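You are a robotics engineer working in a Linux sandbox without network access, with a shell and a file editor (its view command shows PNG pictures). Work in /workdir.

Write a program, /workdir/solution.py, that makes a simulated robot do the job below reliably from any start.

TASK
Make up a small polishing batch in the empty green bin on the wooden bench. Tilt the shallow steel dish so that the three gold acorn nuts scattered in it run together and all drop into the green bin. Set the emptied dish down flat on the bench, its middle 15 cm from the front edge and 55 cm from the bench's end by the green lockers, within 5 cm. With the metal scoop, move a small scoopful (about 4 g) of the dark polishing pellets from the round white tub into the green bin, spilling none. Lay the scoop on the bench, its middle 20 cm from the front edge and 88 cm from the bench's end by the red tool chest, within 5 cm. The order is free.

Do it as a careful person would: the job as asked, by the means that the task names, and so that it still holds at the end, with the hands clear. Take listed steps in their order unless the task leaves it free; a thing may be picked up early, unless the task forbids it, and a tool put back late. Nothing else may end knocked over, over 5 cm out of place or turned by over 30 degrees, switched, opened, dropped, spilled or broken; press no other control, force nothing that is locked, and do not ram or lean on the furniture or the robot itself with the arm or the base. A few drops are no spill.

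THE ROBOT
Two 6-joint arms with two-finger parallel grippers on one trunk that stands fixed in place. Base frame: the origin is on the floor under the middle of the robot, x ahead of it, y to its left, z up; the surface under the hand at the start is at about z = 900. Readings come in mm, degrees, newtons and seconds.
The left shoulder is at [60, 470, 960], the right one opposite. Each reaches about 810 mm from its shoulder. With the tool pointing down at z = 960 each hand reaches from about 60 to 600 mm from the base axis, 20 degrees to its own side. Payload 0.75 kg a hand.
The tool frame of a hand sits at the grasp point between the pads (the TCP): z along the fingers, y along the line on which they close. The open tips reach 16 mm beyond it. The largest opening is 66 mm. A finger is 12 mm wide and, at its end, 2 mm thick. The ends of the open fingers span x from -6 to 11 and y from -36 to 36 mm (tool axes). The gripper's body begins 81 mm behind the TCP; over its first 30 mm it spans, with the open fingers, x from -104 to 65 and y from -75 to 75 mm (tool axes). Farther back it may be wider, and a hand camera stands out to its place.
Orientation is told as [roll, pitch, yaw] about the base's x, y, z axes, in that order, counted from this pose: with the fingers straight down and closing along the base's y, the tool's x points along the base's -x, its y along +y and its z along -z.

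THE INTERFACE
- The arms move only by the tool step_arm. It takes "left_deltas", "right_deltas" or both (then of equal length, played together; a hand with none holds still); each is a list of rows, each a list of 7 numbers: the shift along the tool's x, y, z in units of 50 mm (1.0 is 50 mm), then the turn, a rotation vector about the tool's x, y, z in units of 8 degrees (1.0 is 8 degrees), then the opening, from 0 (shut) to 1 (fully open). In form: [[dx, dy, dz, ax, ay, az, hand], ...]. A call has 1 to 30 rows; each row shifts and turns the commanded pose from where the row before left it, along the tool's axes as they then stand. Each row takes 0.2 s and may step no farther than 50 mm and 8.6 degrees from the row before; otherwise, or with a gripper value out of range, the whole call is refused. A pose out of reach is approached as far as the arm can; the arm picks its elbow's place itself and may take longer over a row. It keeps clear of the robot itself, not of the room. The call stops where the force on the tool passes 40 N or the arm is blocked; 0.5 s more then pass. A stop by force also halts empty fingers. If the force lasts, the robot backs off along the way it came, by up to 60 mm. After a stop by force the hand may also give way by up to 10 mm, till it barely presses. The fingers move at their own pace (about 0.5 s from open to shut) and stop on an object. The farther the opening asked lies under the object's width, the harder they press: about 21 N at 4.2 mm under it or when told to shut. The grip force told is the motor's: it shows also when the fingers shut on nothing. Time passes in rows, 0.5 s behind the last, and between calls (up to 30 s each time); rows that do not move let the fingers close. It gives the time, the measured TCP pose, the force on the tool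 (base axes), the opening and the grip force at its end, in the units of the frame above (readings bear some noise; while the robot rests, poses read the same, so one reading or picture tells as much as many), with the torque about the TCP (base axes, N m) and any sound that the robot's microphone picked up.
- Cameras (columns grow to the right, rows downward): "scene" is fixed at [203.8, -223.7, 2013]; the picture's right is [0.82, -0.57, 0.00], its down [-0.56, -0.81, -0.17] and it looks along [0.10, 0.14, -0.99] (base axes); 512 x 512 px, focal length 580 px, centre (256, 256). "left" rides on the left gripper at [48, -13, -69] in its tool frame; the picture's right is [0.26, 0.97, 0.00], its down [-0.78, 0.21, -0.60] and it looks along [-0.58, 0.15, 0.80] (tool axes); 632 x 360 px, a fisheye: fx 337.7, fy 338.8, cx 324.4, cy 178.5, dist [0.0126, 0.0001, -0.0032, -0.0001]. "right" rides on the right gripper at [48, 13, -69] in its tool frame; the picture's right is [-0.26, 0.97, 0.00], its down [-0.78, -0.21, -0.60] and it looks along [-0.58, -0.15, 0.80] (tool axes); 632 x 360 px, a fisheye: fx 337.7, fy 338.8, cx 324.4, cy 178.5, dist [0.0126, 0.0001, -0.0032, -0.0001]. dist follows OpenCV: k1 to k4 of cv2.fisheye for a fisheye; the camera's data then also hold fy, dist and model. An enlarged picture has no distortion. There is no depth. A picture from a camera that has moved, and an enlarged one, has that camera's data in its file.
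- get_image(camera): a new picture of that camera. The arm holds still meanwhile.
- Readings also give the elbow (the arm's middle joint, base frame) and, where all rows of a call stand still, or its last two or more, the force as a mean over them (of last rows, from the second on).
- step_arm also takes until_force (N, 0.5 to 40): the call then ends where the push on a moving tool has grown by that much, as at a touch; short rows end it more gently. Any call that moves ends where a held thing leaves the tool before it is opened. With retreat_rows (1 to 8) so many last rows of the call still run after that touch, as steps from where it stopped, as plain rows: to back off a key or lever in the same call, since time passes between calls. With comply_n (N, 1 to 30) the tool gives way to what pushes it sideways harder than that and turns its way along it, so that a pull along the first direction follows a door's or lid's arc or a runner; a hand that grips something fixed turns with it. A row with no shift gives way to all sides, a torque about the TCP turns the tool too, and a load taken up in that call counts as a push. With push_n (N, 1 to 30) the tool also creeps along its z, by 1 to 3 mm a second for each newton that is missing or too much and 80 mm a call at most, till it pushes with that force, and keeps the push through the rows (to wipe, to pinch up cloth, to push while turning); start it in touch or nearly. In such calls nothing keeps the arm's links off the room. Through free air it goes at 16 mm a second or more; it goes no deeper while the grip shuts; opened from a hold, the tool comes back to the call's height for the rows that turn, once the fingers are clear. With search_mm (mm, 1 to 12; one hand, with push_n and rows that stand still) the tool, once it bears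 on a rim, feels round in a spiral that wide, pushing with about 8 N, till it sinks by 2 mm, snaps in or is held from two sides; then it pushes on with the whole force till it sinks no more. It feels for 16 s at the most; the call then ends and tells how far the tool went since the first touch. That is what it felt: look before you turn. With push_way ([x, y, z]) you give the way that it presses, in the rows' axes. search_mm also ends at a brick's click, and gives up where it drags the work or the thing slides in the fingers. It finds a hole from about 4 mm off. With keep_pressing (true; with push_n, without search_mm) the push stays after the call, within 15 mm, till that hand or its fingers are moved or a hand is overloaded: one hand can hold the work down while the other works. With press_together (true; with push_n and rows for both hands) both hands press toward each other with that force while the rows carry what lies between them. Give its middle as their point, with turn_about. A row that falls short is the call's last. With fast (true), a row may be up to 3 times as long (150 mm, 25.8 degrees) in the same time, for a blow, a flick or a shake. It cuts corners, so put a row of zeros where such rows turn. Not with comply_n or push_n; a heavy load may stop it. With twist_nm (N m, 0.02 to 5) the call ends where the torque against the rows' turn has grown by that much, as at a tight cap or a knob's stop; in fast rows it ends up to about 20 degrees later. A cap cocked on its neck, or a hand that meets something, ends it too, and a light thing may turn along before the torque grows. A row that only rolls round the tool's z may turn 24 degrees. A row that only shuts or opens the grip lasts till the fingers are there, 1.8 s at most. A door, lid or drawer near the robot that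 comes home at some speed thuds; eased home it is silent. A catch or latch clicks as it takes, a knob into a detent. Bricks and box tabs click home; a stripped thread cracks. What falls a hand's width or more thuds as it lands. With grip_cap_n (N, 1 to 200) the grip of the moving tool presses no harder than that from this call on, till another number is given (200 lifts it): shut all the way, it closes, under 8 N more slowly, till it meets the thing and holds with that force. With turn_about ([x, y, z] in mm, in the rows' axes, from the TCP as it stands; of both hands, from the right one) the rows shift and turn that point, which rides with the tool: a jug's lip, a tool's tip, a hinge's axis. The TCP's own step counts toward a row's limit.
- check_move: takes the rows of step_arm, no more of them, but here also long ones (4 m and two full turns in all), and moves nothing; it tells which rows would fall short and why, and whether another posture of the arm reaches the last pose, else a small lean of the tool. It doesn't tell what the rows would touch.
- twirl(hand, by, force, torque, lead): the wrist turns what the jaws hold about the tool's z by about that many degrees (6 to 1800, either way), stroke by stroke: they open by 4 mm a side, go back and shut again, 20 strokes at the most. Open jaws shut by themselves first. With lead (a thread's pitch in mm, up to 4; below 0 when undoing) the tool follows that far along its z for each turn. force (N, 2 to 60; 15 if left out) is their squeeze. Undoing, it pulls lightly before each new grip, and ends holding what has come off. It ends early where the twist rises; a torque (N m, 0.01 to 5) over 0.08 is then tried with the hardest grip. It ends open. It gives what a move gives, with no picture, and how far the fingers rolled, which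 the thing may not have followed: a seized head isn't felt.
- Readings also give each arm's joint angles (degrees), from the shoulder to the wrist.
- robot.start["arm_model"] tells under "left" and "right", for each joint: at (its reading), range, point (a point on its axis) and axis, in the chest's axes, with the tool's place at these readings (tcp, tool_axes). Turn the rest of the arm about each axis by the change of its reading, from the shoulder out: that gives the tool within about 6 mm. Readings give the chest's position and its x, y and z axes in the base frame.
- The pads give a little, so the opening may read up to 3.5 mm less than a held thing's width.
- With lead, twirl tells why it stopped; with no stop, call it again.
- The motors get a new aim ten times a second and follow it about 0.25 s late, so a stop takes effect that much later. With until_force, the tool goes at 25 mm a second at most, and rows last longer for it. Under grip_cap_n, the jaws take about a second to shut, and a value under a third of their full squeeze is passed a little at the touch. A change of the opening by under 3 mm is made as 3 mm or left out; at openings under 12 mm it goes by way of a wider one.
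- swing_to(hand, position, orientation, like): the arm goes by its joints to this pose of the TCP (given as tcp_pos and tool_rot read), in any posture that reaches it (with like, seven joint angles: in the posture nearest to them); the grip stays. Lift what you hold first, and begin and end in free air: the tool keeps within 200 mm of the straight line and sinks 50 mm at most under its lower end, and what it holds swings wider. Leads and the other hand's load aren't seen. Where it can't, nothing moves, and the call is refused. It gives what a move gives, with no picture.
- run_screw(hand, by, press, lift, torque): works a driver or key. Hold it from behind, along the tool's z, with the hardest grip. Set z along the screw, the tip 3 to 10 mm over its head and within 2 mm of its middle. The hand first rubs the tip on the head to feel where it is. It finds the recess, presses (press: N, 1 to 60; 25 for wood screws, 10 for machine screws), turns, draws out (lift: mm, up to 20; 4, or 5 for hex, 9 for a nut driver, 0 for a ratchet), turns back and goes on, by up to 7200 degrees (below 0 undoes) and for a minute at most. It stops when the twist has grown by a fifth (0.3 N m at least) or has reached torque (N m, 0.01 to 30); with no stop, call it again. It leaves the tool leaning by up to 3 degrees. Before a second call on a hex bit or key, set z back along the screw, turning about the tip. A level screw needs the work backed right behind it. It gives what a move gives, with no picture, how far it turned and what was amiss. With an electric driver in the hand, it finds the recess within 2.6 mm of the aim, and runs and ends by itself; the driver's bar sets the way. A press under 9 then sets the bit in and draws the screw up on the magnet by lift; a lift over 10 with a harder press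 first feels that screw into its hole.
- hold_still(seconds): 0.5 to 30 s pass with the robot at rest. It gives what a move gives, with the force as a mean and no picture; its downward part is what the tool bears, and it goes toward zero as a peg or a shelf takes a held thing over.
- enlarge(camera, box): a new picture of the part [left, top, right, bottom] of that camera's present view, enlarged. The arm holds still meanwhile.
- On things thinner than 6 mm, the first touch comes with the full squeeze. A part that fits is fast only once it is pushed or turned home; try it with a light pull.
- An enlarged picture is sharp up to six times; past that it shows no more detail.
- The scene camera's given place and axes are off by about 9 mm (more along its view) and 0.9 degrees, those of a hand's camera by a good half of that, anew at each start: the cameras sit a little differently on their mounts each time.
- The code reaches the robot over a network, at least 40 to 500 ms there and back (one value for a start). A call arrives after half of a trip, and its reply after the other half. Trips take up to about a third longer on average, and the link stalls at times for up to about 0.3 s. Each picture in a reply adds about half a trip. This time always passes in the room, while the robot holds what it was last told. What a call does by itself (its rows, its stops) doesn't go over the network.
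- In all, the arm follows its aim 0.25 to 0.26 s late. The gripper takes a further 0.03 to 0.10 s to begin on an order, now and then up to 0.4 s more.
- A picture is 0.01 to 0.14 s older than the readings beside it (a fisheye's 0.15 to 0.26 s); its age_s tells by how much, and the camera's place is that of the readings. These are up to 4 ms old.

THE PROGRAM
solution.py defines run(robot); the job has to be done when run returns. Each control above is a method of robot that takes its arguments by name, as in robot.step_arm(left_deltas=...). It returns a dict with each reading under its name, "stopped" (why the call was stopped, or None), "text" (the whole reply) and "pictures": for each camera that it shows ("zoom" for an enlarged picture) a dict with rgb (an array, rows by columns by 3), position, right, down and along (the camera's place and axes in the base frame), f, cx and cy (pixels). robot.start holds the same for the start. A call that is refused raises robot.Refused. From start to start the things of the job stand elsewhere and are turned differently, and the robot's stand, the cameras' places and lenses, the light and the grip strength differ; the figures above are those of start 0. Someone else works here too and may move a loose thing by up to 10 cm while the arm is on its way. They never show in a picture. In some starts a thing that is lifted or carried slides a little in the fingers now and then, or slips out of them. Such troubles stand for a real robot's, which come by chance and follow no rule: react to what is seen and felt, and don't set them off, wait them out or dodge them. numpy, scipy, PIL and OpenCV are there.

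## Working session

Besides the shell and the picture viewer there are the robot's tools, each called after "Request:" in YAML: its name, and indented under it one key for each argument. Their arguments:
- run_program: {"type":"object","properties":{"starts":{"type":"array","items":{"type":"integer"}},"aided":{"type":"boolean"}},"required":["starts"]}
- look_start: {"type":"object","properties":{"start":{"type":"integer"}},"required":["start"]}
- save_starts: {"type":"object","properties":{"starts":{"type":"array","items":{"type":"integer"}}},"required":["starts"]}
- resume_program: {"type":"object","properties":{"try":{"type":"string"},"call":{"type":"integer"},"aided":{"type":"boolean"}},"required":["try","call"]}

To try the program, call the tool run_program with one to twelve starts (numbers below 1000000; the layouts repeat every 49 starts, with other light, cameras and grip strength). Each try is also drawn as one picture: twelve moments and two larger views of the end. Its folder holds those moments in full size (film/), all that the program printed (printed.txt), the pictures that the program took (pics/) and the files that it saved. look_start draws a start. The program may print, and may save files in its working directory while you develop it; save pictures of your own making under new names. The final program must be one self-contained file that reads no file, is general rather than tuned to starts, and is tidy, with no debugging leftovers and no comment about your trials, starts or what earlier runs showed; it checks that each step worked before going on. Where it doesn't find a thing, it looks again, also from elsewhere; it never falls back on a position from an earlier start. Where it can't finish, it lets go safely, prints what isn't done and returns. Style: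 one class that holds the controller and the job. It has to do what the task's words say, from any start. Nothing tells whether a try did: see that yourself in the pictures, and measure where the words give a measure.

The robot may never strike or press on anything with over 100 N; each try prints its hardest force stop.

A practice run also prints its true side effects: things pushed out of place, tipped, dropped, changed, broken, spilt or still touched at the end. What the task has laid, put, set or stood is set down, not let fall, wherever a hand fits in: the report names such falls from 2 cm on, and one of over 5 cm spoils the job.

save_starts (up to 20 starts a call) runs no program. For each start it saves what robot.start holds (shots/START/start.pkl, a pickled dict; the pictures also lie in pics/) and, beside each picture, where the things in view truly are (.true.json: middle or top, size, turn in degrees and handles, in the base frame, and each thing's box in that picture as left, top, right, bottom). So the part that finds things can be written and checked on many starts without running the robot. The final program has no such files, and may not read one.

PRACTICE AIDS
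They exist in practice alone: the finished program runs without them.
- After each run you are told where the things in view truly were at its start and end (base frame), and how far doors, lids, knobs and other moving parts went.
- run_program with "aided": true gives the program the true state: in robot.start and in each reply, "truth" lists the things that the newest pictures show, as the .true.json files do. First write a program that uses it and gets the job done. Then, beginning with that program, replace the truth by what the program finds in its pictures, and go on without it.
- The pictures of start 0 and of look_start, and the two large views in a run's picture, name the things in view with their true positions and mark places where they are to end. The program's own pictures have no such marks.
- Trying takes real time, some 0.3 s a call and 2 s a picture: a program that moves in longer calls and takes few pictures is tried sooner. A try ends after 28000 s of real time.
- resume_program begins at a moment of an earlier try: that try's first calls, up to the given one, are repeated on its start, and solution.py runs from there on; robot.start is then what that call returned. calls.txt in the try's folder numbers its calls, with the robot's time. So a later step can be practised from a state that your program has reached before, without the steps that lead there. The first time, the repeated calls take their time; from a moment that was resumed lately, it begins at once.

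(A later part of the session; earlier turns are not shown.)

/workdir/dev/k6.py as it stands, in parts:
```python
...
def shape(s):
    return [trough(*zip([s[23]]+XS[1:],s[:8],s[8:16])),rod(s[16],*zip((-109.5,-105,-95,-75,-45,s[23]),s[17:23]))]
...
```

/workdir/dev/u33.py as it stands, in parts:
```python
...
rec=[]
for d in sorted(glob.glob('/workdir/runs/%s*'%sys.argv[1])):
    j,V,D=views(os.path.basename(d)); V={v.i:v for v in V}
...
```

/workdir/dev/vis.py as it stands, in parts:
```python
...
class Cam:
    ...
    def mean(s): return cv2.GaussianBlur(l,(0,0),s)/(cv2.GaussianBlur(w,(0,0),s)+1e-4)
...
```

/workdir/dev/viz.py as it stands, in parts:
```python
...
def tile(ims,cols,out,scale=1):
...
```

Request:
run_program:
  starts: [1000,1001,1002,1003,1004,1005,1006,1007,1008,1009,1010,1011]
  aided: false

```text
start 1000: the program ran to its end; ended at 297 s after 161 calls; force stops 0; side effects: none; picture: runs/046_start1000/film.png
truly, at the start (base frame, mm): parts dish middle [470.0, 200.0, 912.0], turned 0.0 degrees; finished bin middle [493.0, 34.0, 930.0], turned -94.0 degrees; tarnished acorn nut middle [440.0, 220.0, 919.0], turned 0.0 degrees; tarnished acorn nut middle [470.0, 175.0, 919.0], turned 0.0 degrees; tarnished acorn nut middle [500.0, 220.0, 919.0], turned 0.0 degrees; main bench top top [730.0, -200.0, 900.0], turned -90.0 degrees; flour scoop middle [420.0, -412.0, 921.0], turned -125.0 degrees; tub of tumbling media middle [431.0, -145.0, 940.0], turned 16.0 degrees; idle screw middle [649.0, -350.0, 970.0], turned to 0.0 degrees (shut 0.0, open 180.0); bearing drawer middle [490.0, -444.0, 767.0], slid to 0.0 (shut 0.0, open 304.0); carburettor top middle [700.0, -350.0, 1025.0], turned -90.0 degrees;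 relay drawer middle [490.0, 533.0, 767.0], slid to 0.0 (shut 0.0, open 304.0); new spark plug middle [690.0, 460.0, 944.0], turned 0.0 degrees; used spark plug middle [690.0, 420.0, 944.0], turned 0.0 degrees
truly, at the end (base frame, mm): parts dish middle [477.0, 297.0, 912.0], turned 0.0 degrees; finished bin middle [487.0, 20.0, 930.0], turned -95.0 degrees; tarnished acorn nut middle [467.0, 20.0, 919.0], turned 63.0 degrees; tarnished acorn nut middle [512.0, 50.0, 919.0], turned -82.0 degrees; tarnished acorn nut middle [515.0, 13.0, 919.0], turned -133.0 degrees; main bench top top [730.0, -200.0, 900.0], turned -90.0 degrees; flour scoop middle [527.0, -368.0, 921.0], turned 76.0 degrees; tub of tumbling media middle [431.0, -145.0, 940.0], turned 17.0 degrees
truly, parts that move: idle screw turns from 0 (shut) to 180 (open) degrees: 0 at the start, 0 to 0 on the way, 0 at the end; bearing drawer slides from 0 (shut) to 304 (open) mm: 0 at the start, 0 to 0 on the way, 0 at the end; relay drawer slides from 0 (shut) to 304 (open) mm: 0 at the start, 0 to 0 on the way, 0 at the end; choke knob slides from 0 (shut) to 15 (open) mm: -0 at the start, -0 to -0 on the way, -0 at the end; fuse drawer slides from 0 (shut) to 304 (open) mm: 0 at the start, 0 to 0 on the way, 0 at the end; supply switch turns from 0 (shut) to 50 (open) degrees: -0 at the start, -0 to -0 on the way, -0 at the end; voltage dial turns from 0 (shut) to 180 (open) degrees: 0 at the start, 0 to 0 on the way, 0 at the end

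start 1001: the program ran to its end; ended at 356 s after 161 calls; force stops 0; side effects: none; picture: runs/046_start1001/film.png
truly, at the start (base frame, mm): parts dish middle [370.0, 200.0, 912.0], turned 0.0 degrees; finished bin middle [370.0, 30.0, 930.0], turned 90.0 degrees; tarnished acorn nut middle [340.0, 220.0, 919.0], turned 0.0 degrees; tarnished acorn nut middle [370.0, 175.0, 919.0], turned 0.0 degrees; tarnished acorn nut middle [400.0, 220.0, 919.0], turned 0.0 degrees; main bench top top [630.0, -200.0, 900.0], turned -90.0 degrees; flour scoop middle [410.0, -384.0, 921.0], turned -27.0 degrees; tub of tumbling media middle [297.0, -134.0, 940.0], turned 2.0 degrees; idle screw middle [549.0, -350.0, 970.0], turned to 0.0 degrees (shut 0.0, open 180.0); carburettor top middle [600.0, -350.0, 1025.0], turned -90.0 degrees; new spark plug middle [590.0, 460.0, 944.0], turned 0.0 degrees; used spark plug middle [590.0, 420.0, 944.0], turned 0.0 degrees; horn fuse middle [600.0, -514.0, 937.0], turned -90.0 degrees; choke knob middle [628.0, -388.0, 998.0], slid to -0.0 (shut 0.0, open 15.0); sooty spark plug middle [590.0, 380.0, 944.0], turned 0.0 degrees; lamp fuse middle [600.0, -560.0, 937.0], turned -90.0 degrees
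truly, at the end (base frame, mm): parts dish middle [383.0, 291.0, 912.0], turned 0.0 degrees; finished bin middle [359.0, 32.0, 930.0], turned 92.0 degrees; tarnished acorn nut middle [300.0, -5.0, 917.0], turned 89.0 degrees; tarnished acorn nut middle [299.0, 67.0, 917.0], turned -48.0 degrees; tarnished acorn nut middle [372.0, 52.0, 919.0], turned 90.0 degrees; main bench top top [630.0, -200.0, 900.0], turned -90.0 degrees; flour scoop middle [407.0, -347.0, 921.0], turned -135.0 degrees; tub of tumbling media middle [297.0, -134.0, 940.0], turned 2.0 degrees
truly, parts that move: idle screw turns from 0 (shut) to 180 (open) degrees: 0 at the start, 0 to 0 on the way, 0 at the end; choke knob slides from 0 (shut) to 15 (open) mm: -0 at the start, -0 to -0 on the way, -0 at the end; remote button slides from 0 (shut) to 5 (open) mm: -0 at the start, -0 to -0 on the way, -0 at the end; fuse drawer slides from 0 (shut) to 304 (open) mm: 0 at the start, 0 to 0 on the way, 0 at the end; supply switch turns from 0 (shut) to 50 (open) degrees: -0 at the start, -0 to -0 on the way, -0 at the end; bearing drawer slides from 0 (shut) to 304 (open) mm: 0 at the start, 0 to 0 on the way, 0 at the end; voltage dial turns from 0 (shut) to 180 (open) degrees: 0 at the start, 0 to 0 on the way, 0 at the end; relay drawer slides from 0 (shut) to 304 (open) mm: 0 at the start, 0 to 0 on the way, 0 at the end

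start 1002: the program ran to its end; ended at 603 s after 281 calls; force stops 0; side effects: none; picture: runs/046_start1002/film.png
truly, at the start (base frame, mm): parts dish middle [420.0, 150.0, 912.0], turned 0.0 degrees; finished bin middle [415.0, 1.0, 930.0], turned -91.0 degrees; tarnished acorn nut middle [390.0, 170.0, 919.0], turned 0.0 degrees; tarnished acorn nut middle [420.0, 125.0, 919.0], turned 0.0 degrees; tarnished acorn nut middle [450.0, 170.0, 919.0], turned 0.0 degrees; main bench top top [680.0, -250.0, 900.0], turned -90.0 degrees; flour scoop middle [444.0, -502.0, 921.0], turned -141.0 degrees; tub of tumbling media middle [376.0, -187.0, 940.0], turned 85.0 degrees; new spark plug middle [640.0, 410.0, 944.0], turned 0.0 degrees; hex bolt middle [580.0, 650.0, 924.0], turned 17.0 degrees; relay drawer middle [440.0, 483.0, 767.0], slid to 0.0 (shut 0.0, open 304.0); used spark plug middle [640.0, 370.0, 944.0], turned 0.0 degrees; sooty spark plug middle [640.0, 330.0, 944.0], turned 0.0 degrees; fitted spark plug middle [650.0, -115.0, 1001.0], turned -90.0 degrees; spark plug rack middle [640.0, 350.0, 912.0], turned -90.0 degrees; idle screw middle [599.0, -400.0, 970.0], turned to 0.0 degrees (shut 0.0, open 180.0)
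truly, at the end (base frame, mm): parts dish middle [431.0, 247.0, 912.0], turned 0.0 degrees; finished bin middle [413.0, -5.0, 930.0], turned -91.0 degrees; tarnished acorn nut middle [354.0, -30.0, 919.0], turned -140.0 degrees; tarnished acorn nut middle [417.0, 0.0, 919.0], turned 121.0 degrees; tarnished acorn nut middle [394.0, -43.0, 920.0], turned 59.0 degrees; main bench top top [680.0, -250.0, 900.0], turned -90.0 degrees; flour scoop middle [457.0, -413.0, 921.0], turned -134.0 degrees; tub of tumbling media middle [374.0, -185.0, 940.0], turned 86.0 degrees
truly, parts that move: relay drawer slides from 0 (shut) to 304 (open) mm: 0 at the start, 0 to 0 on the way, 0 at the end; idle screw turns from 0 (shut) to 180 (open) degrees: 0 at the start, 0 to 0 on the way, 0 at the end; choke knob slides from 0 (shut) to 15 (open) mm: -0 at the start, -0 to -0 on the way, -0 at the end; bearing drawer slides from 0 (shut) to 304 (open) mm: 0 at the start, 0 to 0 on the way, 0 at the end; fuse drawer slides from 0 (shut) to 304 (open) mm: 0 at the start, 0 to 0 on the way, 0 at the end; supply switch turns from 0 (shut) to 50 (open) degrees: -0 at the start, -0 to -0 on the way, -0 at the end; voltage dial turns from 0 (shut) to 180 (open) degrees: 0 at the start, 0 to 0 on the way, 0 at the end
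Interrupted: the scoop is not in the hand

start 1003: the program ran to its end; ended at 333 s after 153 calls; force stops 0; side effects: none; picture: runs/046_start1003/film.png
truly, at the start (base frame, mm): parts dish middle [420.0, 200.0, 912.0], turned 0.0 degrees; finished bin middle [420.0, 30.0, 930.0], turned 90.0 degrees; tarnished acorn nut middle [390.0, 220.0, 919.0], turned 0.0 degrees; tarnished acorn nut middle [420.0, 175.0, 919.0], turned 0.0 degrees; tarnished acorn nut middle [450.0, 220.0, 919.0], turned 0.0 degrees; flour scoop middle [378.0, -437.0, 921.0], turned -111.0 degrees; tub of tumbling media middle [358.0, -150.0, 940.0], turned 86.0 degrees; idle screw middle [599.0, -350.0, 970.0], turned to 0.0 degrees (shut 0.0, open 180.0); carburettor top middle [650.0, -350.0, 1025.0], turned -90.0 degrees; new spark plug middle [640.0, 460.0, 944.0], turned 0.0 degrees; used spark plug middle [640.0, 420.0, 944.0], turned 0.0 degrees; horn fuse middle [650.0, -514.0, 937.0], turned -90.0 degrees; sooty spark plug middle [640.0, 380.0, 944.0], turned 0.0 degrees; bearing drawer middle [440.0, -444.0, 767.0], slid to 0.0 (shut 0.0, open 304.0); choke knob middle [678.0, -388.0, 998.0], slid to -0.0 (shut 0.0, open 15.0); lamp fuse middle [650.0, -560.0, 937.0], turned -90.0 degrees
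truly, at the end (base frame, mm): parts dish middle [427.0, 297.0, 912.0], turned 1.0 degrees; finished bin middle [421.0, 26.0, 930.0], turned 91.0 degrees; tarnished acorn nut middle [358.0, 28.0, 917.0], turned 69.0 degrees; tarnished acorn nut middle [475.0, 57.0, 919.0], turned -135.0 degrees; tarnished acorn nut middle [472.0, -4.0, 917.0], turned 135.0 degrees; flour scoop middle [477.0, -362.0, 921.0], turned 74.0 degrees; tub of tumbling media middle [358.0, -150.0, 940.0], turned 86.0 degrees
truly, parts that move: idle screw turns from 0 (shut) to 180 (open) degrees: 0 at the start, 0 to 0 on the way, 0 at the end; bearing drawer slides from 0 (shut) to 304 (open) mm: 0 at the start, 0 to 0 on the way, 0 at the end; choke knob slides from 0 (shut) to 15 (open) mm: -0 at the start, -0 to -0 on the way, -0 at the end; relay drawer slides from 0 (shut) to 304 (open) mm: 0 at the start, 0 to 0 on the way, 0 at the end; fuse drawer slides from 0 (shut) to 304 (open) mm: 0 at the start, 0 to 0 on the way, 0 at the end; supply switch turns from 0 (shut) to 50 (open) degrees: -0 at the start, -0 to -0 on the way, -0 at the end; voltage dial turns from 0 (shut) to 180 (open) degrees: 0 at the start, 0 to 0 on the way, 0 at the end

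start 1004: the program ran to its end; ended at 351 s after 195 calls; force stops 0; side effects: none; picture: runs/046_start1004/film.png
truly, at the start (base frame, mm): parts dish middle [420.0, 200.0, 912.0], turned 0.0 degrees; finished bin middle [381.0, 39.0, 930.0], turned 94.0 degrees; tarnished acorn nut middle [390.0, 220.0, 919.0], turned 0.0 degrees; tarnished acorn nut middle [420.0, 175.0, 919.0], turned 0.0 degrees; tarnished acorn nut middle [450.0, 220.0, 919.0], turned 0.0 degrees; main bench top top [680.0, -200.0, 900.0], turned -90.0 degrees; flour scoop middle [400.0, -432.0, 921.0], turned -174.0 degrees; tub of tumbling media middle [430.0, -153.0, 940.0], turned 87.0 degrees; idle screw middle [599.0, -350.0, 970.0], turned to 0.0 degrees (shut 0.0, open 180.0); carburettor top middle [650.0, -350.0, 1025.0], turned -90.0 degrees; new spark plug middle [640.0, 460.0, 944.0], turned 0.0 degrees; used spark plug middle [640.0, 420.0, 944.0], turned 0.0 degrees; sooty spark plug middle [640.0, 380.0, 944.0], turned 0.0 degrees; horn fuse middle [650.0, -514.0, 937.0], turned -90.0 degrees; bearing drawer middle [440.0, -444.0, 767.0], slid to 0.0 (shut 0.0, open 304.0); choke knob middle [678.0, -388.0, 998.0], slid to -0.0 (shut 0.0, open 15.0)
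truly, at the end (base frame, mm): parts dish middle [432.0, 297.0, 912.0], turned 0.0 degrees; finished bin middle [377.0, 30.0, 930.0], turned 95.0 degrees; tarnished acorn nut middle [329.0, -7.0, 917.0], turned 57.0 degrees; tarnished acorn nut middle [433.0, 4.0, 917.0], turned -27.0 degrees; tarnished acorn nut middle [364.0, 4.0, 917.0], turned 8.0 degrees; main bench top top [680.0, -200.0, 900.0], turned -90.0 degrees; flour scoop middle [489.0, -372.0, 921.0], turned 46.0 degrees; tub of tumbling media middle [430.0, -153.0, 940.0], turned 87.0 degrees
truly, parts that move: idle screw turns from 0 (shut) to 180 (open) degrees: 0 at the start, 0 to 0 on the way, 0 at the end; bearing drawer slides from 0 (shut) to 304 (open) mm: 0 at the start, 0 to 0 on the way, 0 at the end; choke knob slides from 0 (shut) to 15 (open) mm: -0 at the start, -0 to -0 on the way, -0 at the end; relay drawer slides from 0 (shut) to 304 (open) mm: 0 at the start, 0 to 0 on the way, 0 at the end; fuse drawer slides from 0 (shut) to 304 (open) mm: 0 at the start, 0 to 0 on the way, 0 at the end; voltage dial turns from 0 (shut) to 180 (open) degrees: 0 at the start, 0 to 0 on the way, 0 at the end; supply switch turns from 0 (shut) to 50 (open) degrees: -0 at the start, -0 to -0 on the way, -0 at the end; spark test button slides from 0 (shut) to 5 (open) mm: -0 at the start, -0 to -0 on the way, -0 at the end
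Interrupted: the scoop has been moved

start 1005: the program ran to its end; ended at 655 s after 298 calls; force stops 0; side effects: none; picture: runs/046_start1005/film.png
truly, at the start (base frame, mm): parts dish middle [420.0, 200.0, 912.0], turned 0.0 degrees; finished bin middle [420.0, 30.0, 930.0], turned 90.0 degrees; tarnished acorn nut middle [390.0, 220.0, 919.0], turned 0.0 degrees; tarnished acorn nut middle [420.0, 175.0, 919.0], turned 0.0 degrees; tarnished acorn nut middle [450.0, 220.0, 919.0], turned 0.0 degrees; flour scoop middle [431.0, -416.0, 921.0], turned -120.0 degrees; tub of tumbling media middle [433.0, -139.0, 940.0], turned 88.0 degrees; idle screw middle [599.0, -350.0, 970.0], turned to 0.0 degrees (shut 0.0, open 180.0); carburettor top middle [650.0, -350.0, 1025.0], turned -90.0 degrees; new spark plug middle [640.0, 460.0, 944.0], turned 0.0 degrees; used spark plug middle [640.0, 420.0, 944.0], turned 0.0 degrees; horn fuse middle [650.0, -514.0, 937.0], turned -90.0 degrees; sooty spark plug middle [640.0, 380.0, 944.0], turned 0.0 degrees; bearing drawer middle [440.0, -444.0, 767.0], slid to 0.0 (shut 0.0, open 304.0); choke knob middle [678.0, -388.0, 998.0], slid to -0.0 (shut 0.0, open 15.0); relay drawer middle [440.0, 533.0, 767.0], slid to 0.0 (shut 0.0, open 304.0)
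truly, at the end (base frame, mm): parts dish middle [432.0, 297.0, 912.0], turned 0.0 degrees; finished bin middle [420.0, 26.0, 930.0], turned 90.0 degrees; tarnished acorn nut middle [366.0, 20.0, 917.0], turned -21.0 degrees; tarnished acorn nut middle [412.0, 53.0, 917.0], turned 44.0 degrees; tarnished acorn nut middle [433.0, -1.0, 917.0], turned 141.0 degrees; flour scoop middle [484.0, -361.0, 921.0], turned 46.0 degrees; tub of tumbling media middle [433.0, -139.0, 940.0], turned 88.0 degrees
truly, parts that move: idle screw turns from 0 (shut) to 180 (open) degrees: 0 at the start, 0 to 0 on the way, 0 at the end; bearing drawer slides from 0 (shut) to 304 (open) mm: 0 at the start, 0 to 0 on the way, 0 at the end; choke knob slides from 0 (shut) to 15 (open) mm: -0 at the start, -0 to -0 on the way, -0 at the end; relay drawer slides from 0 (shut) to 304 (open) mm: 0 at the start, 0 to 0 on the way, 0 at the end; fuse drawer slides from 0 (shut) to 304 (open) mm: 0 at the start, 0 to 0 on the way, 0 at the end; supply switch turns from 0 (shut) to 50 (open) degrees: -0 at the start, -0 to -0 on the way, -0 at the end; voltage dial turns from 0 (shut) to 180 (open) degrees: 0 at the start, 0 to 0 on the way, 0 at the end
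Interrupted: the scoop has been moved

start 1006: the program ran to its end; ended at 334 s after 170 calls; force stops 0; side effects: none; picture: runs/046_start1006/film.png
truly, at the start (base frame, mm): parts dish middle [420.0, 200.0, 912.0], turned 0.0 degrees; finished bin middle [407.0, 39.0, 930.0], turned -82.0 degrees; tarnished acorn nut middle [390.0, 220.0, 919.0], turned 0.0 degrees; tarnished acorn nut middle [420.0, 175.0, 919.0], turned 0.0 degrees; tarnished acorn nut middle [450.0, 220.0, 919.0], turned 0.0 degrees; main bench top top [680.0, -200.0, 900.0], turned -90.0 degrees; flour scoop middle [439.0, -405.0, 921.0], turned -37.0 degrees; tub of tumbling media middle [429.0, -151.0, 940.0], turned 95.0 degrees; idle screw middle [599.0, -350.0, 970.0], turned to 0.0 degrees (shut 0.0, open 180.0); carburettor top middle [650.0, -350.0, 1025.0], turned -90.0 degrees; new spark plug middle [640.0, 460.0, 944.0], turned 0.0 degrees; used spark plug middle [640.0, 420.0, 944.0], turned 0.0 degrees; horn fuse middle [650.0, -514.0, 937.0], turned -90.0 degrees; sooty spark plug middle [640.0, 380.0, 944.0], turned 0.0 degrees; bearing drawer middle [440.0, -444.0, 767.0], slid to 0.0 (shut 0.0, open 304.0); choke knob middle [678.0, -388.0, 998.0], slid to -0.0 (shut 0.0, open 15.0)
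truly, at the end (base frame, mm): parts dish middle [436.0, 299.0, 912.0], turned 1.0 degrees; finished bin middle [408.0, 36.0, 930.0], turned -81.0 degrees; tarnished acorn nut middle [351.0, 51.0, 917.0], turned 93.0 degrees; tarnished acorn nut middle [438.0, 34.0, 919.0], turned -105.0 degrees; tarnished acorn nut middle [447.0, 66.0, 917.0], turned -97.0 degrees; main bench top top [680.0, -200.0, 900.0], turned -90.0 degrees; flour scoop middle [491.0, -366.0, 921.0], turned 46.0 degrees; tub of tumbling media middle [429.0, -151.0, 940.0], turned 95.0 degrees
truly, parts that move: idle screw turns from 0 (shut) to 180 (open) degrees: 0 at the start, 0 to 0 on the way, 0 at the end; bearing drawer slides from 0 (shut) to 304 (open) mm: 0 at the start, 0 to 0 on the way, 0 at the end; choke knob slides from 0 (shut) to 15 (open) mm: -0 at the start, -0 to -0 on the way, -0 at the end; relay drawer slides from 0 (shut) to 304 (open) mm: 0 at the start, 0 to 0 on the way, 0 at the end; fuse drawer slides from 0 (shut) to 304 (open) mm: 0 at the start, 0 to 0 on the way, 0 at the end; supply switch turns from 0 (shut) to 50 (open) degrees: -0 at the start, -0 to -0 on the way, -0 at the end; voltage dial turns from 0 (shut) to 180 (open) degrees: 0 at the start, 0 to 0 on the way, 0 at the end; spark test button slides from 0 (shut) to 5 (open) mm: -0 at the start, -0 to -0 on the way, -0 at the end

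start 1007: the program ran to its end; ended at 331 s after 156 calls; force stops 0; side effects: none; picture: runs/046_start1007/film.png
truly, at the start (base frame, mm): parts dish middle [370.0, 250.0, 912.0], turned 0.0 degrees; finished bin middle [399.0, 91.0, 930.0], turned 94.0 degrees; tarnished acorn nut middle [340.0, 270.0, 919.0], turned 0.0 degrees; tarnished acorn nut middle [370.0, 225.0, 919.0], turned 0.0 degrees; tarnished acorn nut middle [400.0, 270.0, 919.0], turned 0.0 degrees; main bench top top [630.0, -150.0, 900.0], turned -90.0 degrees; flour scoop middle [419.0, -347.0, 921.0], turned -62.0 degrees; tub of tumbling media middle [307.0, -92.0, 940.0], turned -6.0 degrees; idle screw middle [549.0, -300.0, 970.0], turned to 0.0 degrees (shut 0.0, open 180.0); used spark plug middle [590.0, 470.0, 944.0], turned 0.0 degrees; new spark plug middle [590.0, 510.0, 944.0], turned 0.0 degrees; sooty spark plug middle [590.0, 430.0, 944.0], turned 0.0 degrees; horn fuse middle [600.0, -464.0, 937.0], turned -90.0 degrees; carburettor top middle [600.0, -300.0, 1025.0], turned -90.0 degrees; lamp fuse middle [600.0, -510.0, 937.0], turned -90.0 degrees; fan fuse middle [600.0, -556.0, 937.0], turned -90.0 degrees
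truly, at the end (base frame, mm): parts dish middle [382.0, 344.0, 912.0], turned 0.0 degrees; finished bin middle [384.0, 81.0, 930.0], turned 93.0 degrees; tarnished acorn nut middle [339.0, 44.0, 919.0], turned -84.0 degrees; tarnished acorn nut middle [329.0, 83.0, 917.0], turned -31.0 degrees; tarnished acorn nut middle [432.0, 88.0, 919.0], turned 158.0 degrees; main bench top top [630.0, -150.0, 900.0], turned -90.0 degrees; flour scoop middle [428.0, -317.0, 921.0], turned 149.0 degrees; tub of tumbling media middle [307.0, -92.0, 940.0], turned -6.0 degrees
truly, parts that move: idle screw turns from 0 (shut) to 180 (open) degrees: 0 at the start, 0 to 0 on the way, 0 at the end; choke knob slides from 0 (shut) to 15 (open) mm: -0 at the start, -0 to -0 on the way, -0 at the end; bearing drawer slides from 0 (shut) to 304 (open) mm: 0 at the start, 0 to 0 on the way, 0 at the end; remote button slides from 0 (shut) to 5 (open) mm: -0 at the start, -0 to -0 on the way, -0 at the end; fuse drawer slides from 0 (shut) to 304 (open) mm: 0 at the start, 0 to 0 on the way, 0 at the end; supply switch turns from 0 (shut) to 50 (open) degrees: -0 at the start, -0 to -0 on the way, -0 at the end; voltage dial turns from 0 (shut) to 180 (open) degrees: 0 at the start, 0 to 0 on the way, 0 at the end; relay drawer slides from 0 (shut) to 304 (open) mm: 0 at the start, 0 to 0 on the way, 0 at the end

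start 1008: the program ran to its end; ended at 403 s after 193 calls; force stops 0; side effects: none; picture: runs/046_start1008/film.png
truly, at the start (base frame, mm): parts dish middle [370.0, 250.0, 912.0], turned 0.0 degrees; finished bin middle [299.0, 91.0, 930.0], turned -96.0 degrees; tarnished acorn nut middle [340.0, 270.0, 919.0], turned 0.0 degrees; tarnished acorn nut middle [370.0, 225.0, 919.0], turned 0.0 degrees; tarnished acorn nut middle [400.0, 270.0, 919.0], turned 0.0 degrees; main bench top top [630.0, -150.0, 900.0], turned -90.0 degrees; flour scoop middle [318.0, -357.0, 921.0], turned 54.0 degrees; tub of tumbling media middle [376.0, -79.0, 940.0], turned -177.0 degrees; idle screw middle [549.0, -300.0, 970.0], turned to 0.0 degrees (shut 0.0, open 180.0); used spark plug middle [590.0, 470.0, 944.0], turned 0.0 degrees; sooty spark plug middle [590.0, 430.0, 944.0], turned 0.0 degrees; new spark plug middle [590.0, 510.0, 944.0], turned 0.0 degrees; horn fuse middle [600.0, -464.0, 937.0], turned -90.0 degrees; carburettor top middle [600.0, -300.0, 1025.0], turned -90.0 degrees; lamp fuse middle [600.0, -510.0, 937.0], turned -90.0 degrees; fan fuse middle [600.0, -556.0, 937.0], turned -90.0 degrees
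truly, at the end (base frame, mm): parts dish middle [385.0, 345.0, 912.0], turned 10.0 degrees; finished bin middle [294.0, 87.0, 930.0], turned -95.0 degrees; tarnished acorn nut middle [229.0, 56.0, 924.0], turned -57.0 degrees; tarnished acorn nut middle [316.0, 116.0, 919.0], turned 147.0 degrees; tarnished acorn nut middle [240.0, 107.0, 917.0], turned -75.0 degrees; main bench top top [630.0, -150.0, 900.0], turned -90.0 degrees; flour scoop middle [430.0, -320.0, 921.0], turned -120.0 degrees; tub of tumbling media middle [376.0, -79.0, 940.0], turned -177.0 degrees
truly, parts that move: idle screw turns from 0 (shut) to 180 (open) degrees: 0 at the start, 0 to 0 on the way, 0 at the end; choke knob slides from 0 (shut) to 15 (open) mm: -0 at the start, -0 to -0 on the way, -0 at the end; bearing drawer slides from 0 (shut) to 304 (open) mm: 0 at the start, 0 to 0 on the way, 0 at the end; remote button slides from 0 (shut) to 5 (open) mm: -0 at the start, -0 to -0 on the way, -0 at the end; fuse drawer slides from 0 (shut) to 304 (open) mm: 0 at the start, 0 to 0 on the way, 0 at the end; voltage dial turns from 0 (shut) to 180 (open) degrees: 0 at the start, 0 to 0 on the way, 0 at the end; relay drawer slides from 0 (shut) to 304 (open) mm: 0 at the start, 0 to 0 on the way, 0 at the end
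Interrupted: the scoop has slid in the fingers

start 1009: the program ran to its end; ended at 519 s after 255 calls; force stops 0; side effects: none; picture: runs/046_start1009/film.png
truly, at the start (base frame, mm): parts dish middle [370.0, 250.0, 912.0], turned 0.0 degrees; finished bin middle [370.0, 80.0, 930.0], turned 90.0 degrees; tarnished acorn nut middle [340.0, 270.0, 919.0], turned 0.0 degrees; tarnished acorn nut middle [370.0, 225.0, 919.0], turned 0.0 degrees; tarnished acorn nut middle [400.0, 270.0, 919.0], turned 0.0 degrees; main bench top top [630.0, -150.0, 900.0], turned -90.0 degrees; flour scoop middle [304.0, -340.0, 921.0], turned -60.0 degrees; tub of tumbling media middle [370.0, -77.0, 940.0], turned 93.0 degrees; idle screw middle [549.0, -300.0, 970.0], turned to 0.0 degrees (shut 0.0, open 180.0); used spark plug middle [590.0, 470.0, 944.0], turned 0.0 degrees; sooty spark plug middle [590.0, 430.0, 944.0], turned 0.0 degrees; new spark plug middle [590.0, 510.0, 944.0], turned 0.0 degrees; carburettor top middle [600.0, -300.0, 1025.0], turned -90.0 degrees; horn fuse middle [600.0, -464.0, 937.0], turned -90.0 degrees; lamp fuse middle [600.0, -510.0, 937.0], turned -90.0 degrees; fan fuse middle [600.0, -556.0, 937.0], turned -90.0 degrees
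truly, at the end (base frame, mm): parts dish middle [389.0, 349.0, 912.0], turned 0.0 degrees; finished bin middle [359.0, 73.0, 930.0], turned 90.0 degrees; tarnished acorn nut middle [310.0, 55.0, 917.0], turned 8.0 degrees; tarnished acorn nut middle [371.0, 74.0, 919.0], turned 161.0 degrees; tarnished acorn nut middle [337.0, 39.0, 917.0], turned -88.0 degrees; main bench top top [630.0, -150.0, 900.0], turned -90.0 degrees; flour scoop middle [433.0, -317.0, 921.0], turned 45.0 degrees; tub of tumbling media middle [370.0, -77.0, 940.0], turned 93.0 degrees
truly, parts that move: idle screw turns from 0 (shut) to 180 (open) degrees: 0 at the start, 0 to 0 on the way, 0 at the end; choke knob slides from 0 (shut) to 15 (open) mm: -0 at the start, -0 to -0 on the way, -0 at the end; bearing drawer slides from 0 (shut) to 304 (open) mm: 0 at the start, 0 to 0 on the way, 0 at the end; remote button slides from 0 (shut) to 5 (open) mm: -0 at the start, -0 to -0 on the way, -0 at the end; fuse drawer slides from 0 (shut) to 304 (open) mm: 0 at the start, 0 to 0 on the way, 0 at the end; voltage dial turns from 0 (shut) to 180 (open) degrees: 0 at the start, 0 to 0 on the way, 0 at the end; supply switch turns from 0 (shut) to 50 (open) degrees: -0 at the start, -0 to -0 on the way, -0 at the end; relay drawer slides from 0 (shut) to 304 (open) mm: 0 at the start, 0 to 0 on the way, 0 at the end

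start 1010: the program ran to its end; ended at 440 s after 218 calls; force stops 0; side effects: none; picture: runs/046_start1010/film.png
truly, at the start (base frame, mm): parts dish middle [470.0, 150.0, 912.0], turned 0.0 degrees; finished bin middle [460.0, 4.0, 930.0], turned 88.0 degrees; tarnished acorn nut middle [440.0, 170.0, 919.0], turned 0.0 degrees; tarnished acorn nut middle [470.0, 125.0, 919.0], turned 0.0 degrees; tarnished acorn nut middle [500.0, 170.0, 919.0], turned 0.0 degrees; main bench top top [730.0, -250.0, 900.0], turned -90.0 degrees; flour scoop middle [488.0, -485.0, 921.0], turned 68.0 degrees; tub of tumbling media middle [458.0, -190.0, 940.0], turned -172.0 degrees; idle screw middle [649.0, -400.0, 970.0], turned to 0.0 degrees (shut 0.0, open 180.0); carburettor top middle [700.0, -400.0, 1025.0], turned -90.0 degrees; relay drawer middle [490.0, 483.0, 767.0], slid to 0.0 (shut 0.0, open 304.0); bearing drawer middle [490.0, -494.0, 767.0], slid to 0.0 (shut 0.0, open 304.0); hex bolt middle [630.0, 650.0, 924.0], turned 17.0 degrees; new spark plug middle [690.0, 410.0, 944.0], turned 0.0 degrees
truly, at the end (base frame, mm): parts dish middle [481.0, 246.0, 912.0], turned 0.0 degrees; finished bin middle [460.0, -2.0, 930.0], turned 88.0 degrees; tarnished acorn nut middle [467.0, 4.0, 919.0], turned -157.0 degrees; tarnished acorn nut middle [497.0, 28.0, 917.0], turned 172.0 degrees; tarnished acorn nut middle [500.0, -33.0, 919.0], turned 5.0 degrees; main bench top top [730.0, -250.0, 900.0], turned -90.0 degrees; flour scoop middle [529.0, -413.0, 921.0], turned 60.0 degrees; tub of tumbling media middle [458.0, -190.0, 940.0], turned -172.0 degrees
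truly, parts that move: idle screw turns from 0 (shut) to 180 (open) degrees: 0 at the start, 0 to 0 on the way, 0 at the end; relay drawer slides from 0 (shut) to 304 (open) mm: 0 at the start, 0 to 0 on the way, 0 at the end; bearing drawer slides from 0 (shut) to 304 (open) mm: 0 at the start, 0 to 0 on the way, 0 at the end; choke knob slides from 0 (shut) to 15 (open) mm: -0 at the start, -0 to -0 on the way, -0 at the end; fuse drawer slides from 0 (shut) to 304 (open) mm: 0 at the start, 0 to 0 on the way, 0 at the end; voltage dial turns from 0 (shut) to 180 (open) degrees: 0 at the start, 0 to 0 on the way, 0 at the end; supply switch turns from 0 (shut) to 50 (open) degrees: -0 at the start, -0 to -0 on the way, -0 at the end

start 1011: the program ran to its end; ended at 380 s after 199 calls; force stops 0; side effects: none; picture: runs/046_start1011/film.png
truly, at the start (base frame, mm): parts dish middle [420.0, 200.0, 912.0], turned 0.0 degrees; finished bin middle [420.0, 30.0, 930.0], turned 90.0 degrees; tarnished acorn nut middle [390.0, 220.0, 919.0], turned 0.0 degrees; tarnished acorn nut middle [420.0, 175.0, 919.0], turned 0.0 degrees; tarnished acorn nut middle [450.0, 220.0, 919.0], turned 0.0 degrees; main bench top top [680.0, -200.0, 900.0], turned -90.0 degrees; flour scoop middle [439.0, -360.0, 921.0], turned -100.0 degrees; tub of tumbling media middle [341.0, -142.0, 940.0], turned 87.0 degrees; idle screw middle [599.0, -350.0, 970.0], turned to 0.0 degrees (shut 0.0, open 180.0); carburettor top middle [650.0, -350.0, 1025.0], turned -90.0 degrees; new spark plug middle [640.0, 460.0, 944.0], turned 0.0 degrees; used spark plug middle [640.0, 420.0, 944.0], turned 0.0 degrees; sooty spark plug middle [640.0, 380.0, 944.0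], turned 0.0 degrees; horn fuse middle [650.0, -514.0, 937.0], turned -90.0 degrees; bearing drawer middle [440.0, -444.0, 767.0], slid to 0.0 (shut 0.0, open 304.0); choke knob middle [678.0, -388.0, 998.0], slid to -0.0 (shut 0.0, open 15.0)
truly, at the end (base frame, mm): parts dish middle [433.0, 297.0, 912.0], turned 0.0 degrees; finished bin middle [404.0, 10.0, 930.0], turned 92.0 degrees; tarnished acorn nut middle [371.0, -22.0, 917.0], turned 7.0 degrees; tarnished acorn nut middle [425.0, -12.0, 917.0], turned 112.0 degrees; tarnished acorn nut middle [457.0, 11.0, 919.0], turned -111.0 degrees; main bench top top [680.0, -200.0, 900.0], turned -90.0 degrees; flour scoop middle [462.0, -363.0, 921.0], turned -150.0 degrees; tub of tumbling media middle [341.0, -142.0, 940.0], turned 87.0 degrees
truly, parts that move: idle screw turns from 0 (shut) to 180 (open) degrees: 0 at the start, 0 to 0 on the way, 0 at the end; bearing drawer slides from 0 (shut) to 304 (open) mm: 0 at the start, 0 to 0 on the way, 0 at the end; choke knob slides from 0 (shut) to 15 (open) mm: -0 at the start, -0 to -0 on the way, -0 at the end; relay drawer slides from 0 (shut) to 304 (open) mm: 0 at the start, 0 to 0 on the way, 0 at the end; fuse drawer slides from 0 (shut) to 304 (open) mm: 0 at the start, 0 to 0 on the way, 0 at the end; supply switch turns from 0 (shut) to 50 (open) degrees: -0 at the start, -0 to -0 on the way, -0 at the end; voltage dial turns from 0 (shut) to 180 (open) degrees: 0 at the start, 0 to 0 on the way, 0 at the end; spark test button slides from 0 (shut) to 5 (open) mm: -0 at the start, -0 to -0 on the way, -0 at the end
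Interrupted: the scoop has been moved
```

```bash
cd /workdir/dev; cp ../solution.py ../src/old/final_046.py; ls ../runs/046_start1000; cat > ev2.py <<'E'
import sys,glob,os,cv2,numpy as np
from viz import tile
ims=[]; which=int(sys.argv[2])
for d in sorted(glob.glob('/workdir/runs/'+sys.argv[1])):
    B=[]
    for f in sorted(glob.glob(d+'/pics/*_zoom.png')):
        im=cv2.imread(f)[...,::-1]
        if im.shape[0]==im.shape[1] and im.shape[0]==512: continue
        h,w=im.shape[:2]; c=im[int(h*.3):int(h*.6),int(w*.3):int(w*.7)].astype(int)
        if ((c[...,1]>1.35*c[...,0])&(c[...,1]>1.2*c[...,2])).mean()>.4: B.append((f,im))
    f,im=B[which]; im=np.uint8(255*(im/255.)**.7); w=im.shape[1]; im=np.ascontiguousarray(im[:int(im.shape[0]*.75),int(w*.08):int(w*.92)])
    cv2.putText(im,'%s n%d'%(d.split('start')[-1],len(B)),(5,25),0,.8,(255,255,0),2); ims.append(im)
if os.path.exists('m.png'): os.remove('m.png')
tile(ims,4,'m.png',float(sys.argv[3]) if len(sys.argv)>3 else .85)
E
python3 ev2.py '046*' -2
```

```text
calls.txt
film
film.png
pics
printed.txt
solution.py
```

View /workdir/dev/m.png

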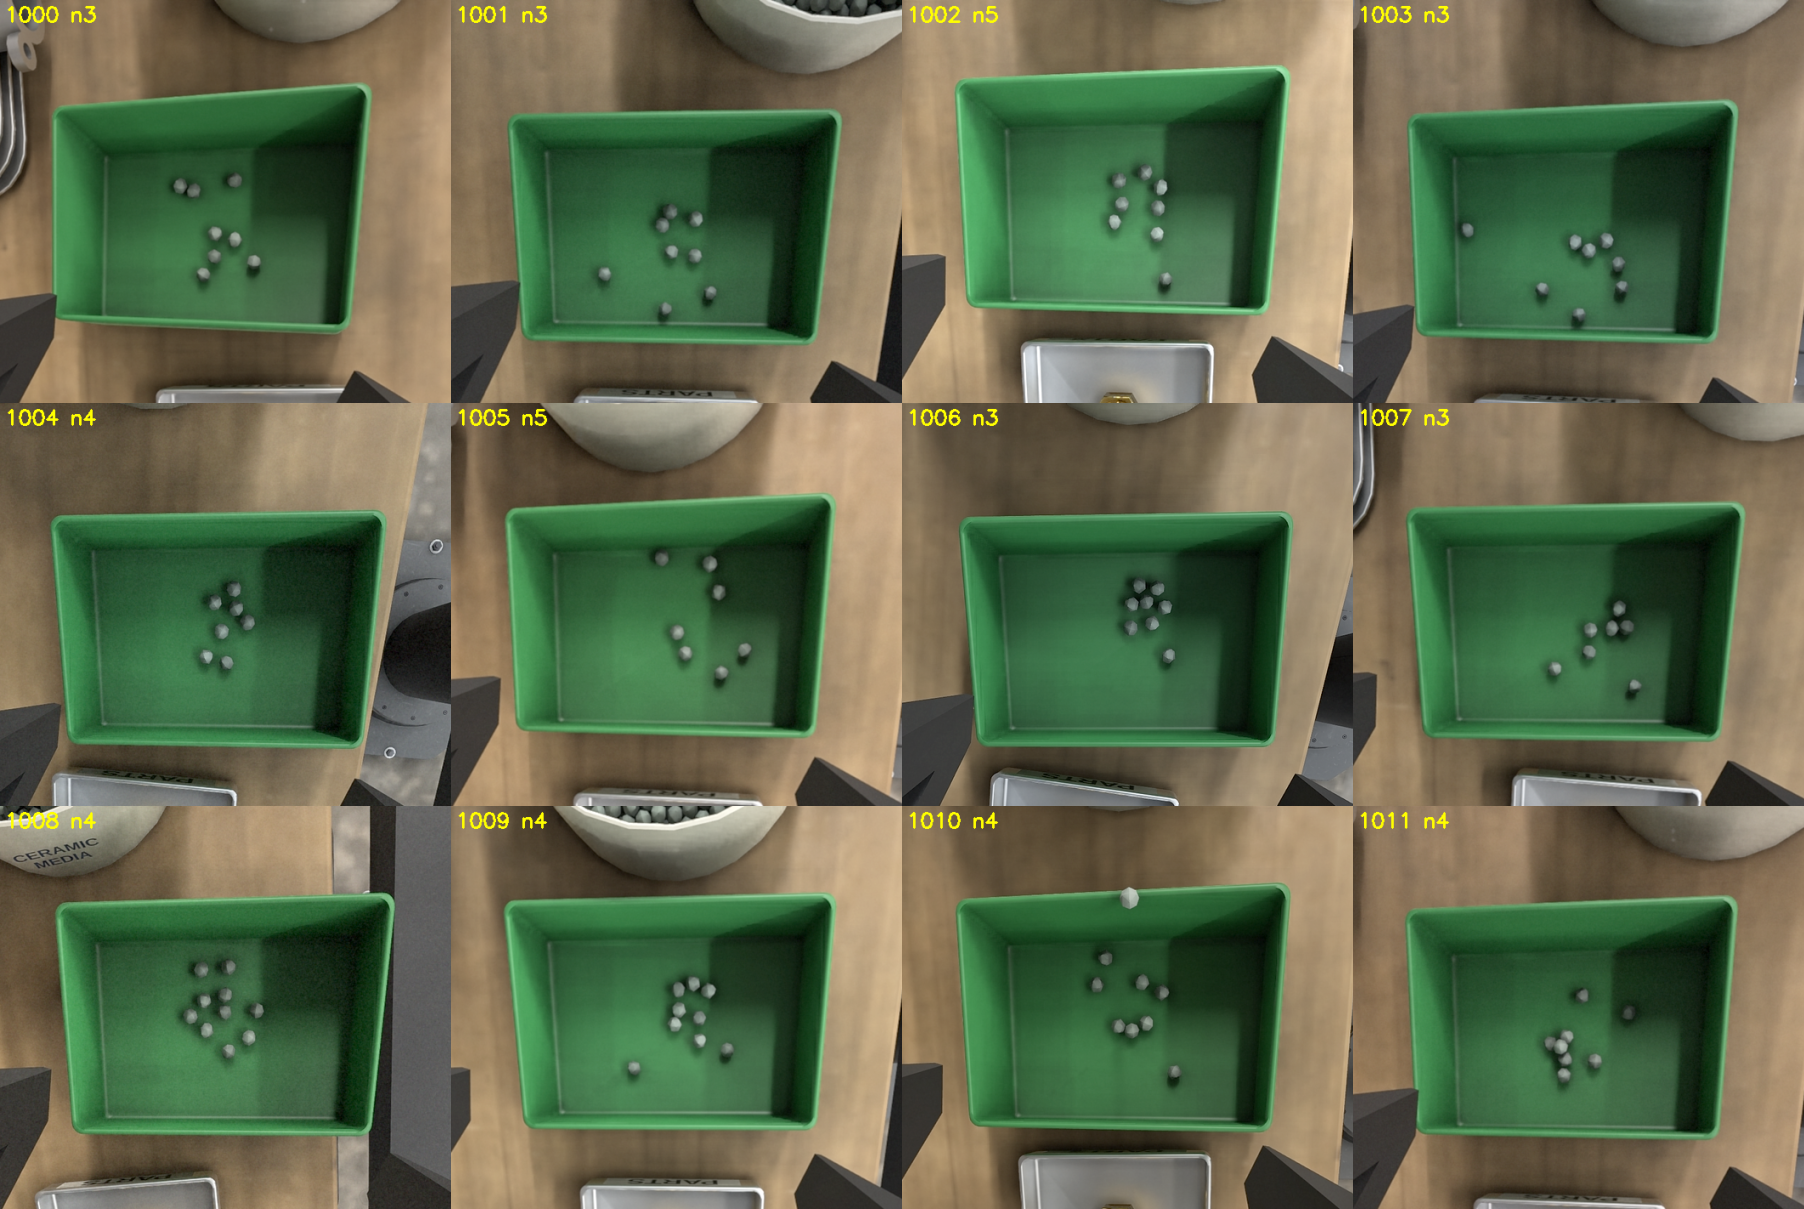

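```bash
cd /workdir/dev; python3 ev2.py '046*' -1 .8; ls ../runs/046_start1010/pics | grep zoom.png | tr '\n' ' '
```

```text
003_zoom.png 004_zoom.png 005_zoom.png 006_zoom.png 040_zoom.png 042_zoom.png 044_zoom.png 046_zoom.png 048_zoom.png 051_zoom.png 054_zoom.png 055_zoom.png 089_zoom.png 107_zoom.png 118_zoom.png 139_zoom.png 141_zoom.png 144_zoom.png 145_zoom.png 177_zoom.png 196_zoom.png 198_zoom.png 200_zoom.png 204_zoom.png 208_zoom.png 241_zoom.png 242_zoom.png 244_zoom.png 247_zoom.png 249_zoom.png 251_zoom.png 252_zoom.png 
```

View /workdir/dev/m.png

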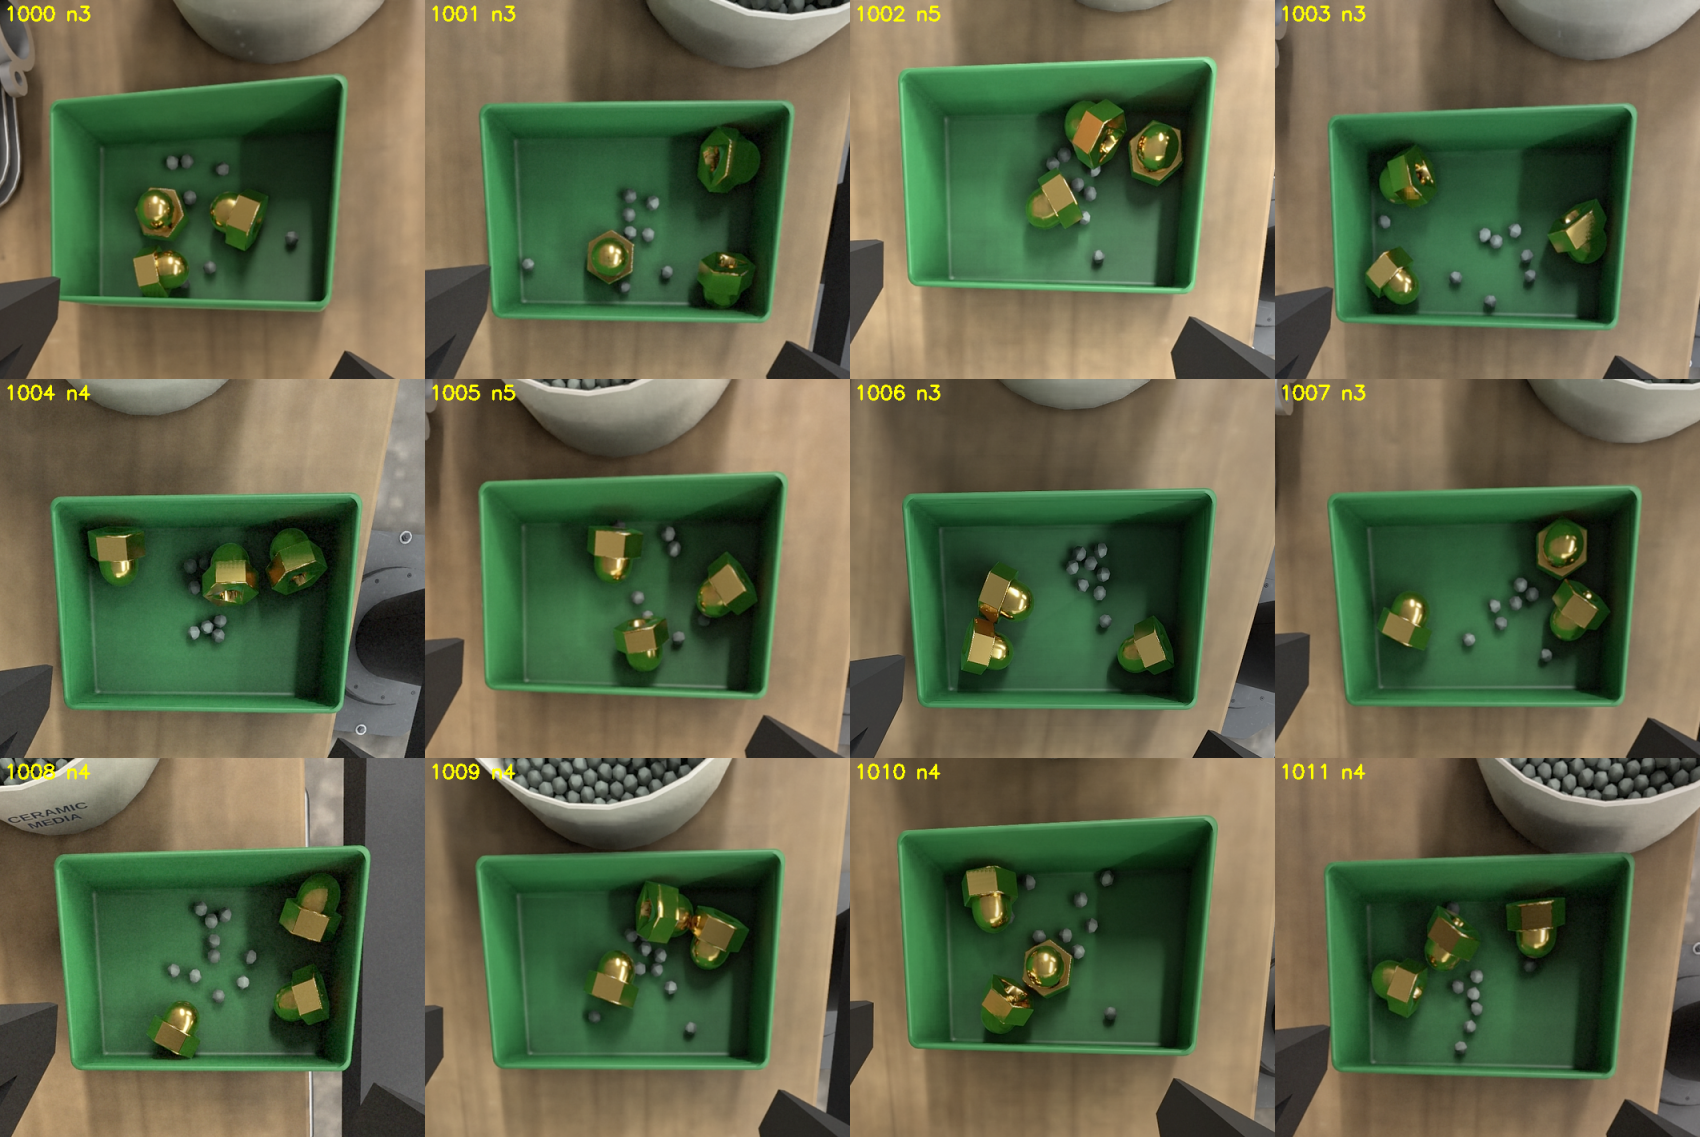

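```bash
cd /workdir/dev; python3 - <<'E'
import cv2,numpy as np,os
from viz import tile
d='/workdir/runs/046_start1010/pics/'
ims=[]
for n in (89,118,139,145,177,200,247,252):
    im=cv2.imread(d+'%03d_zoom.png'%n)[...,::-1]; im=np.uint8(255*(im/255.)**.7); im=cv2.resize(im,(632,int(632*im.shape[0]/im.shape[1]))); im=np.pad(im,((0,max(0,632-len(im))),(0,0),(0,0)))[:520].copy(); cv2.putText(im,str(n),(5,25),0,.8,(255,255,0),2); ims.append(im)
if os.path.exists('m.png'): os.remove('m.png')
tile(ims,4,'m.png',.72)
E
```

```text
(no output)
```

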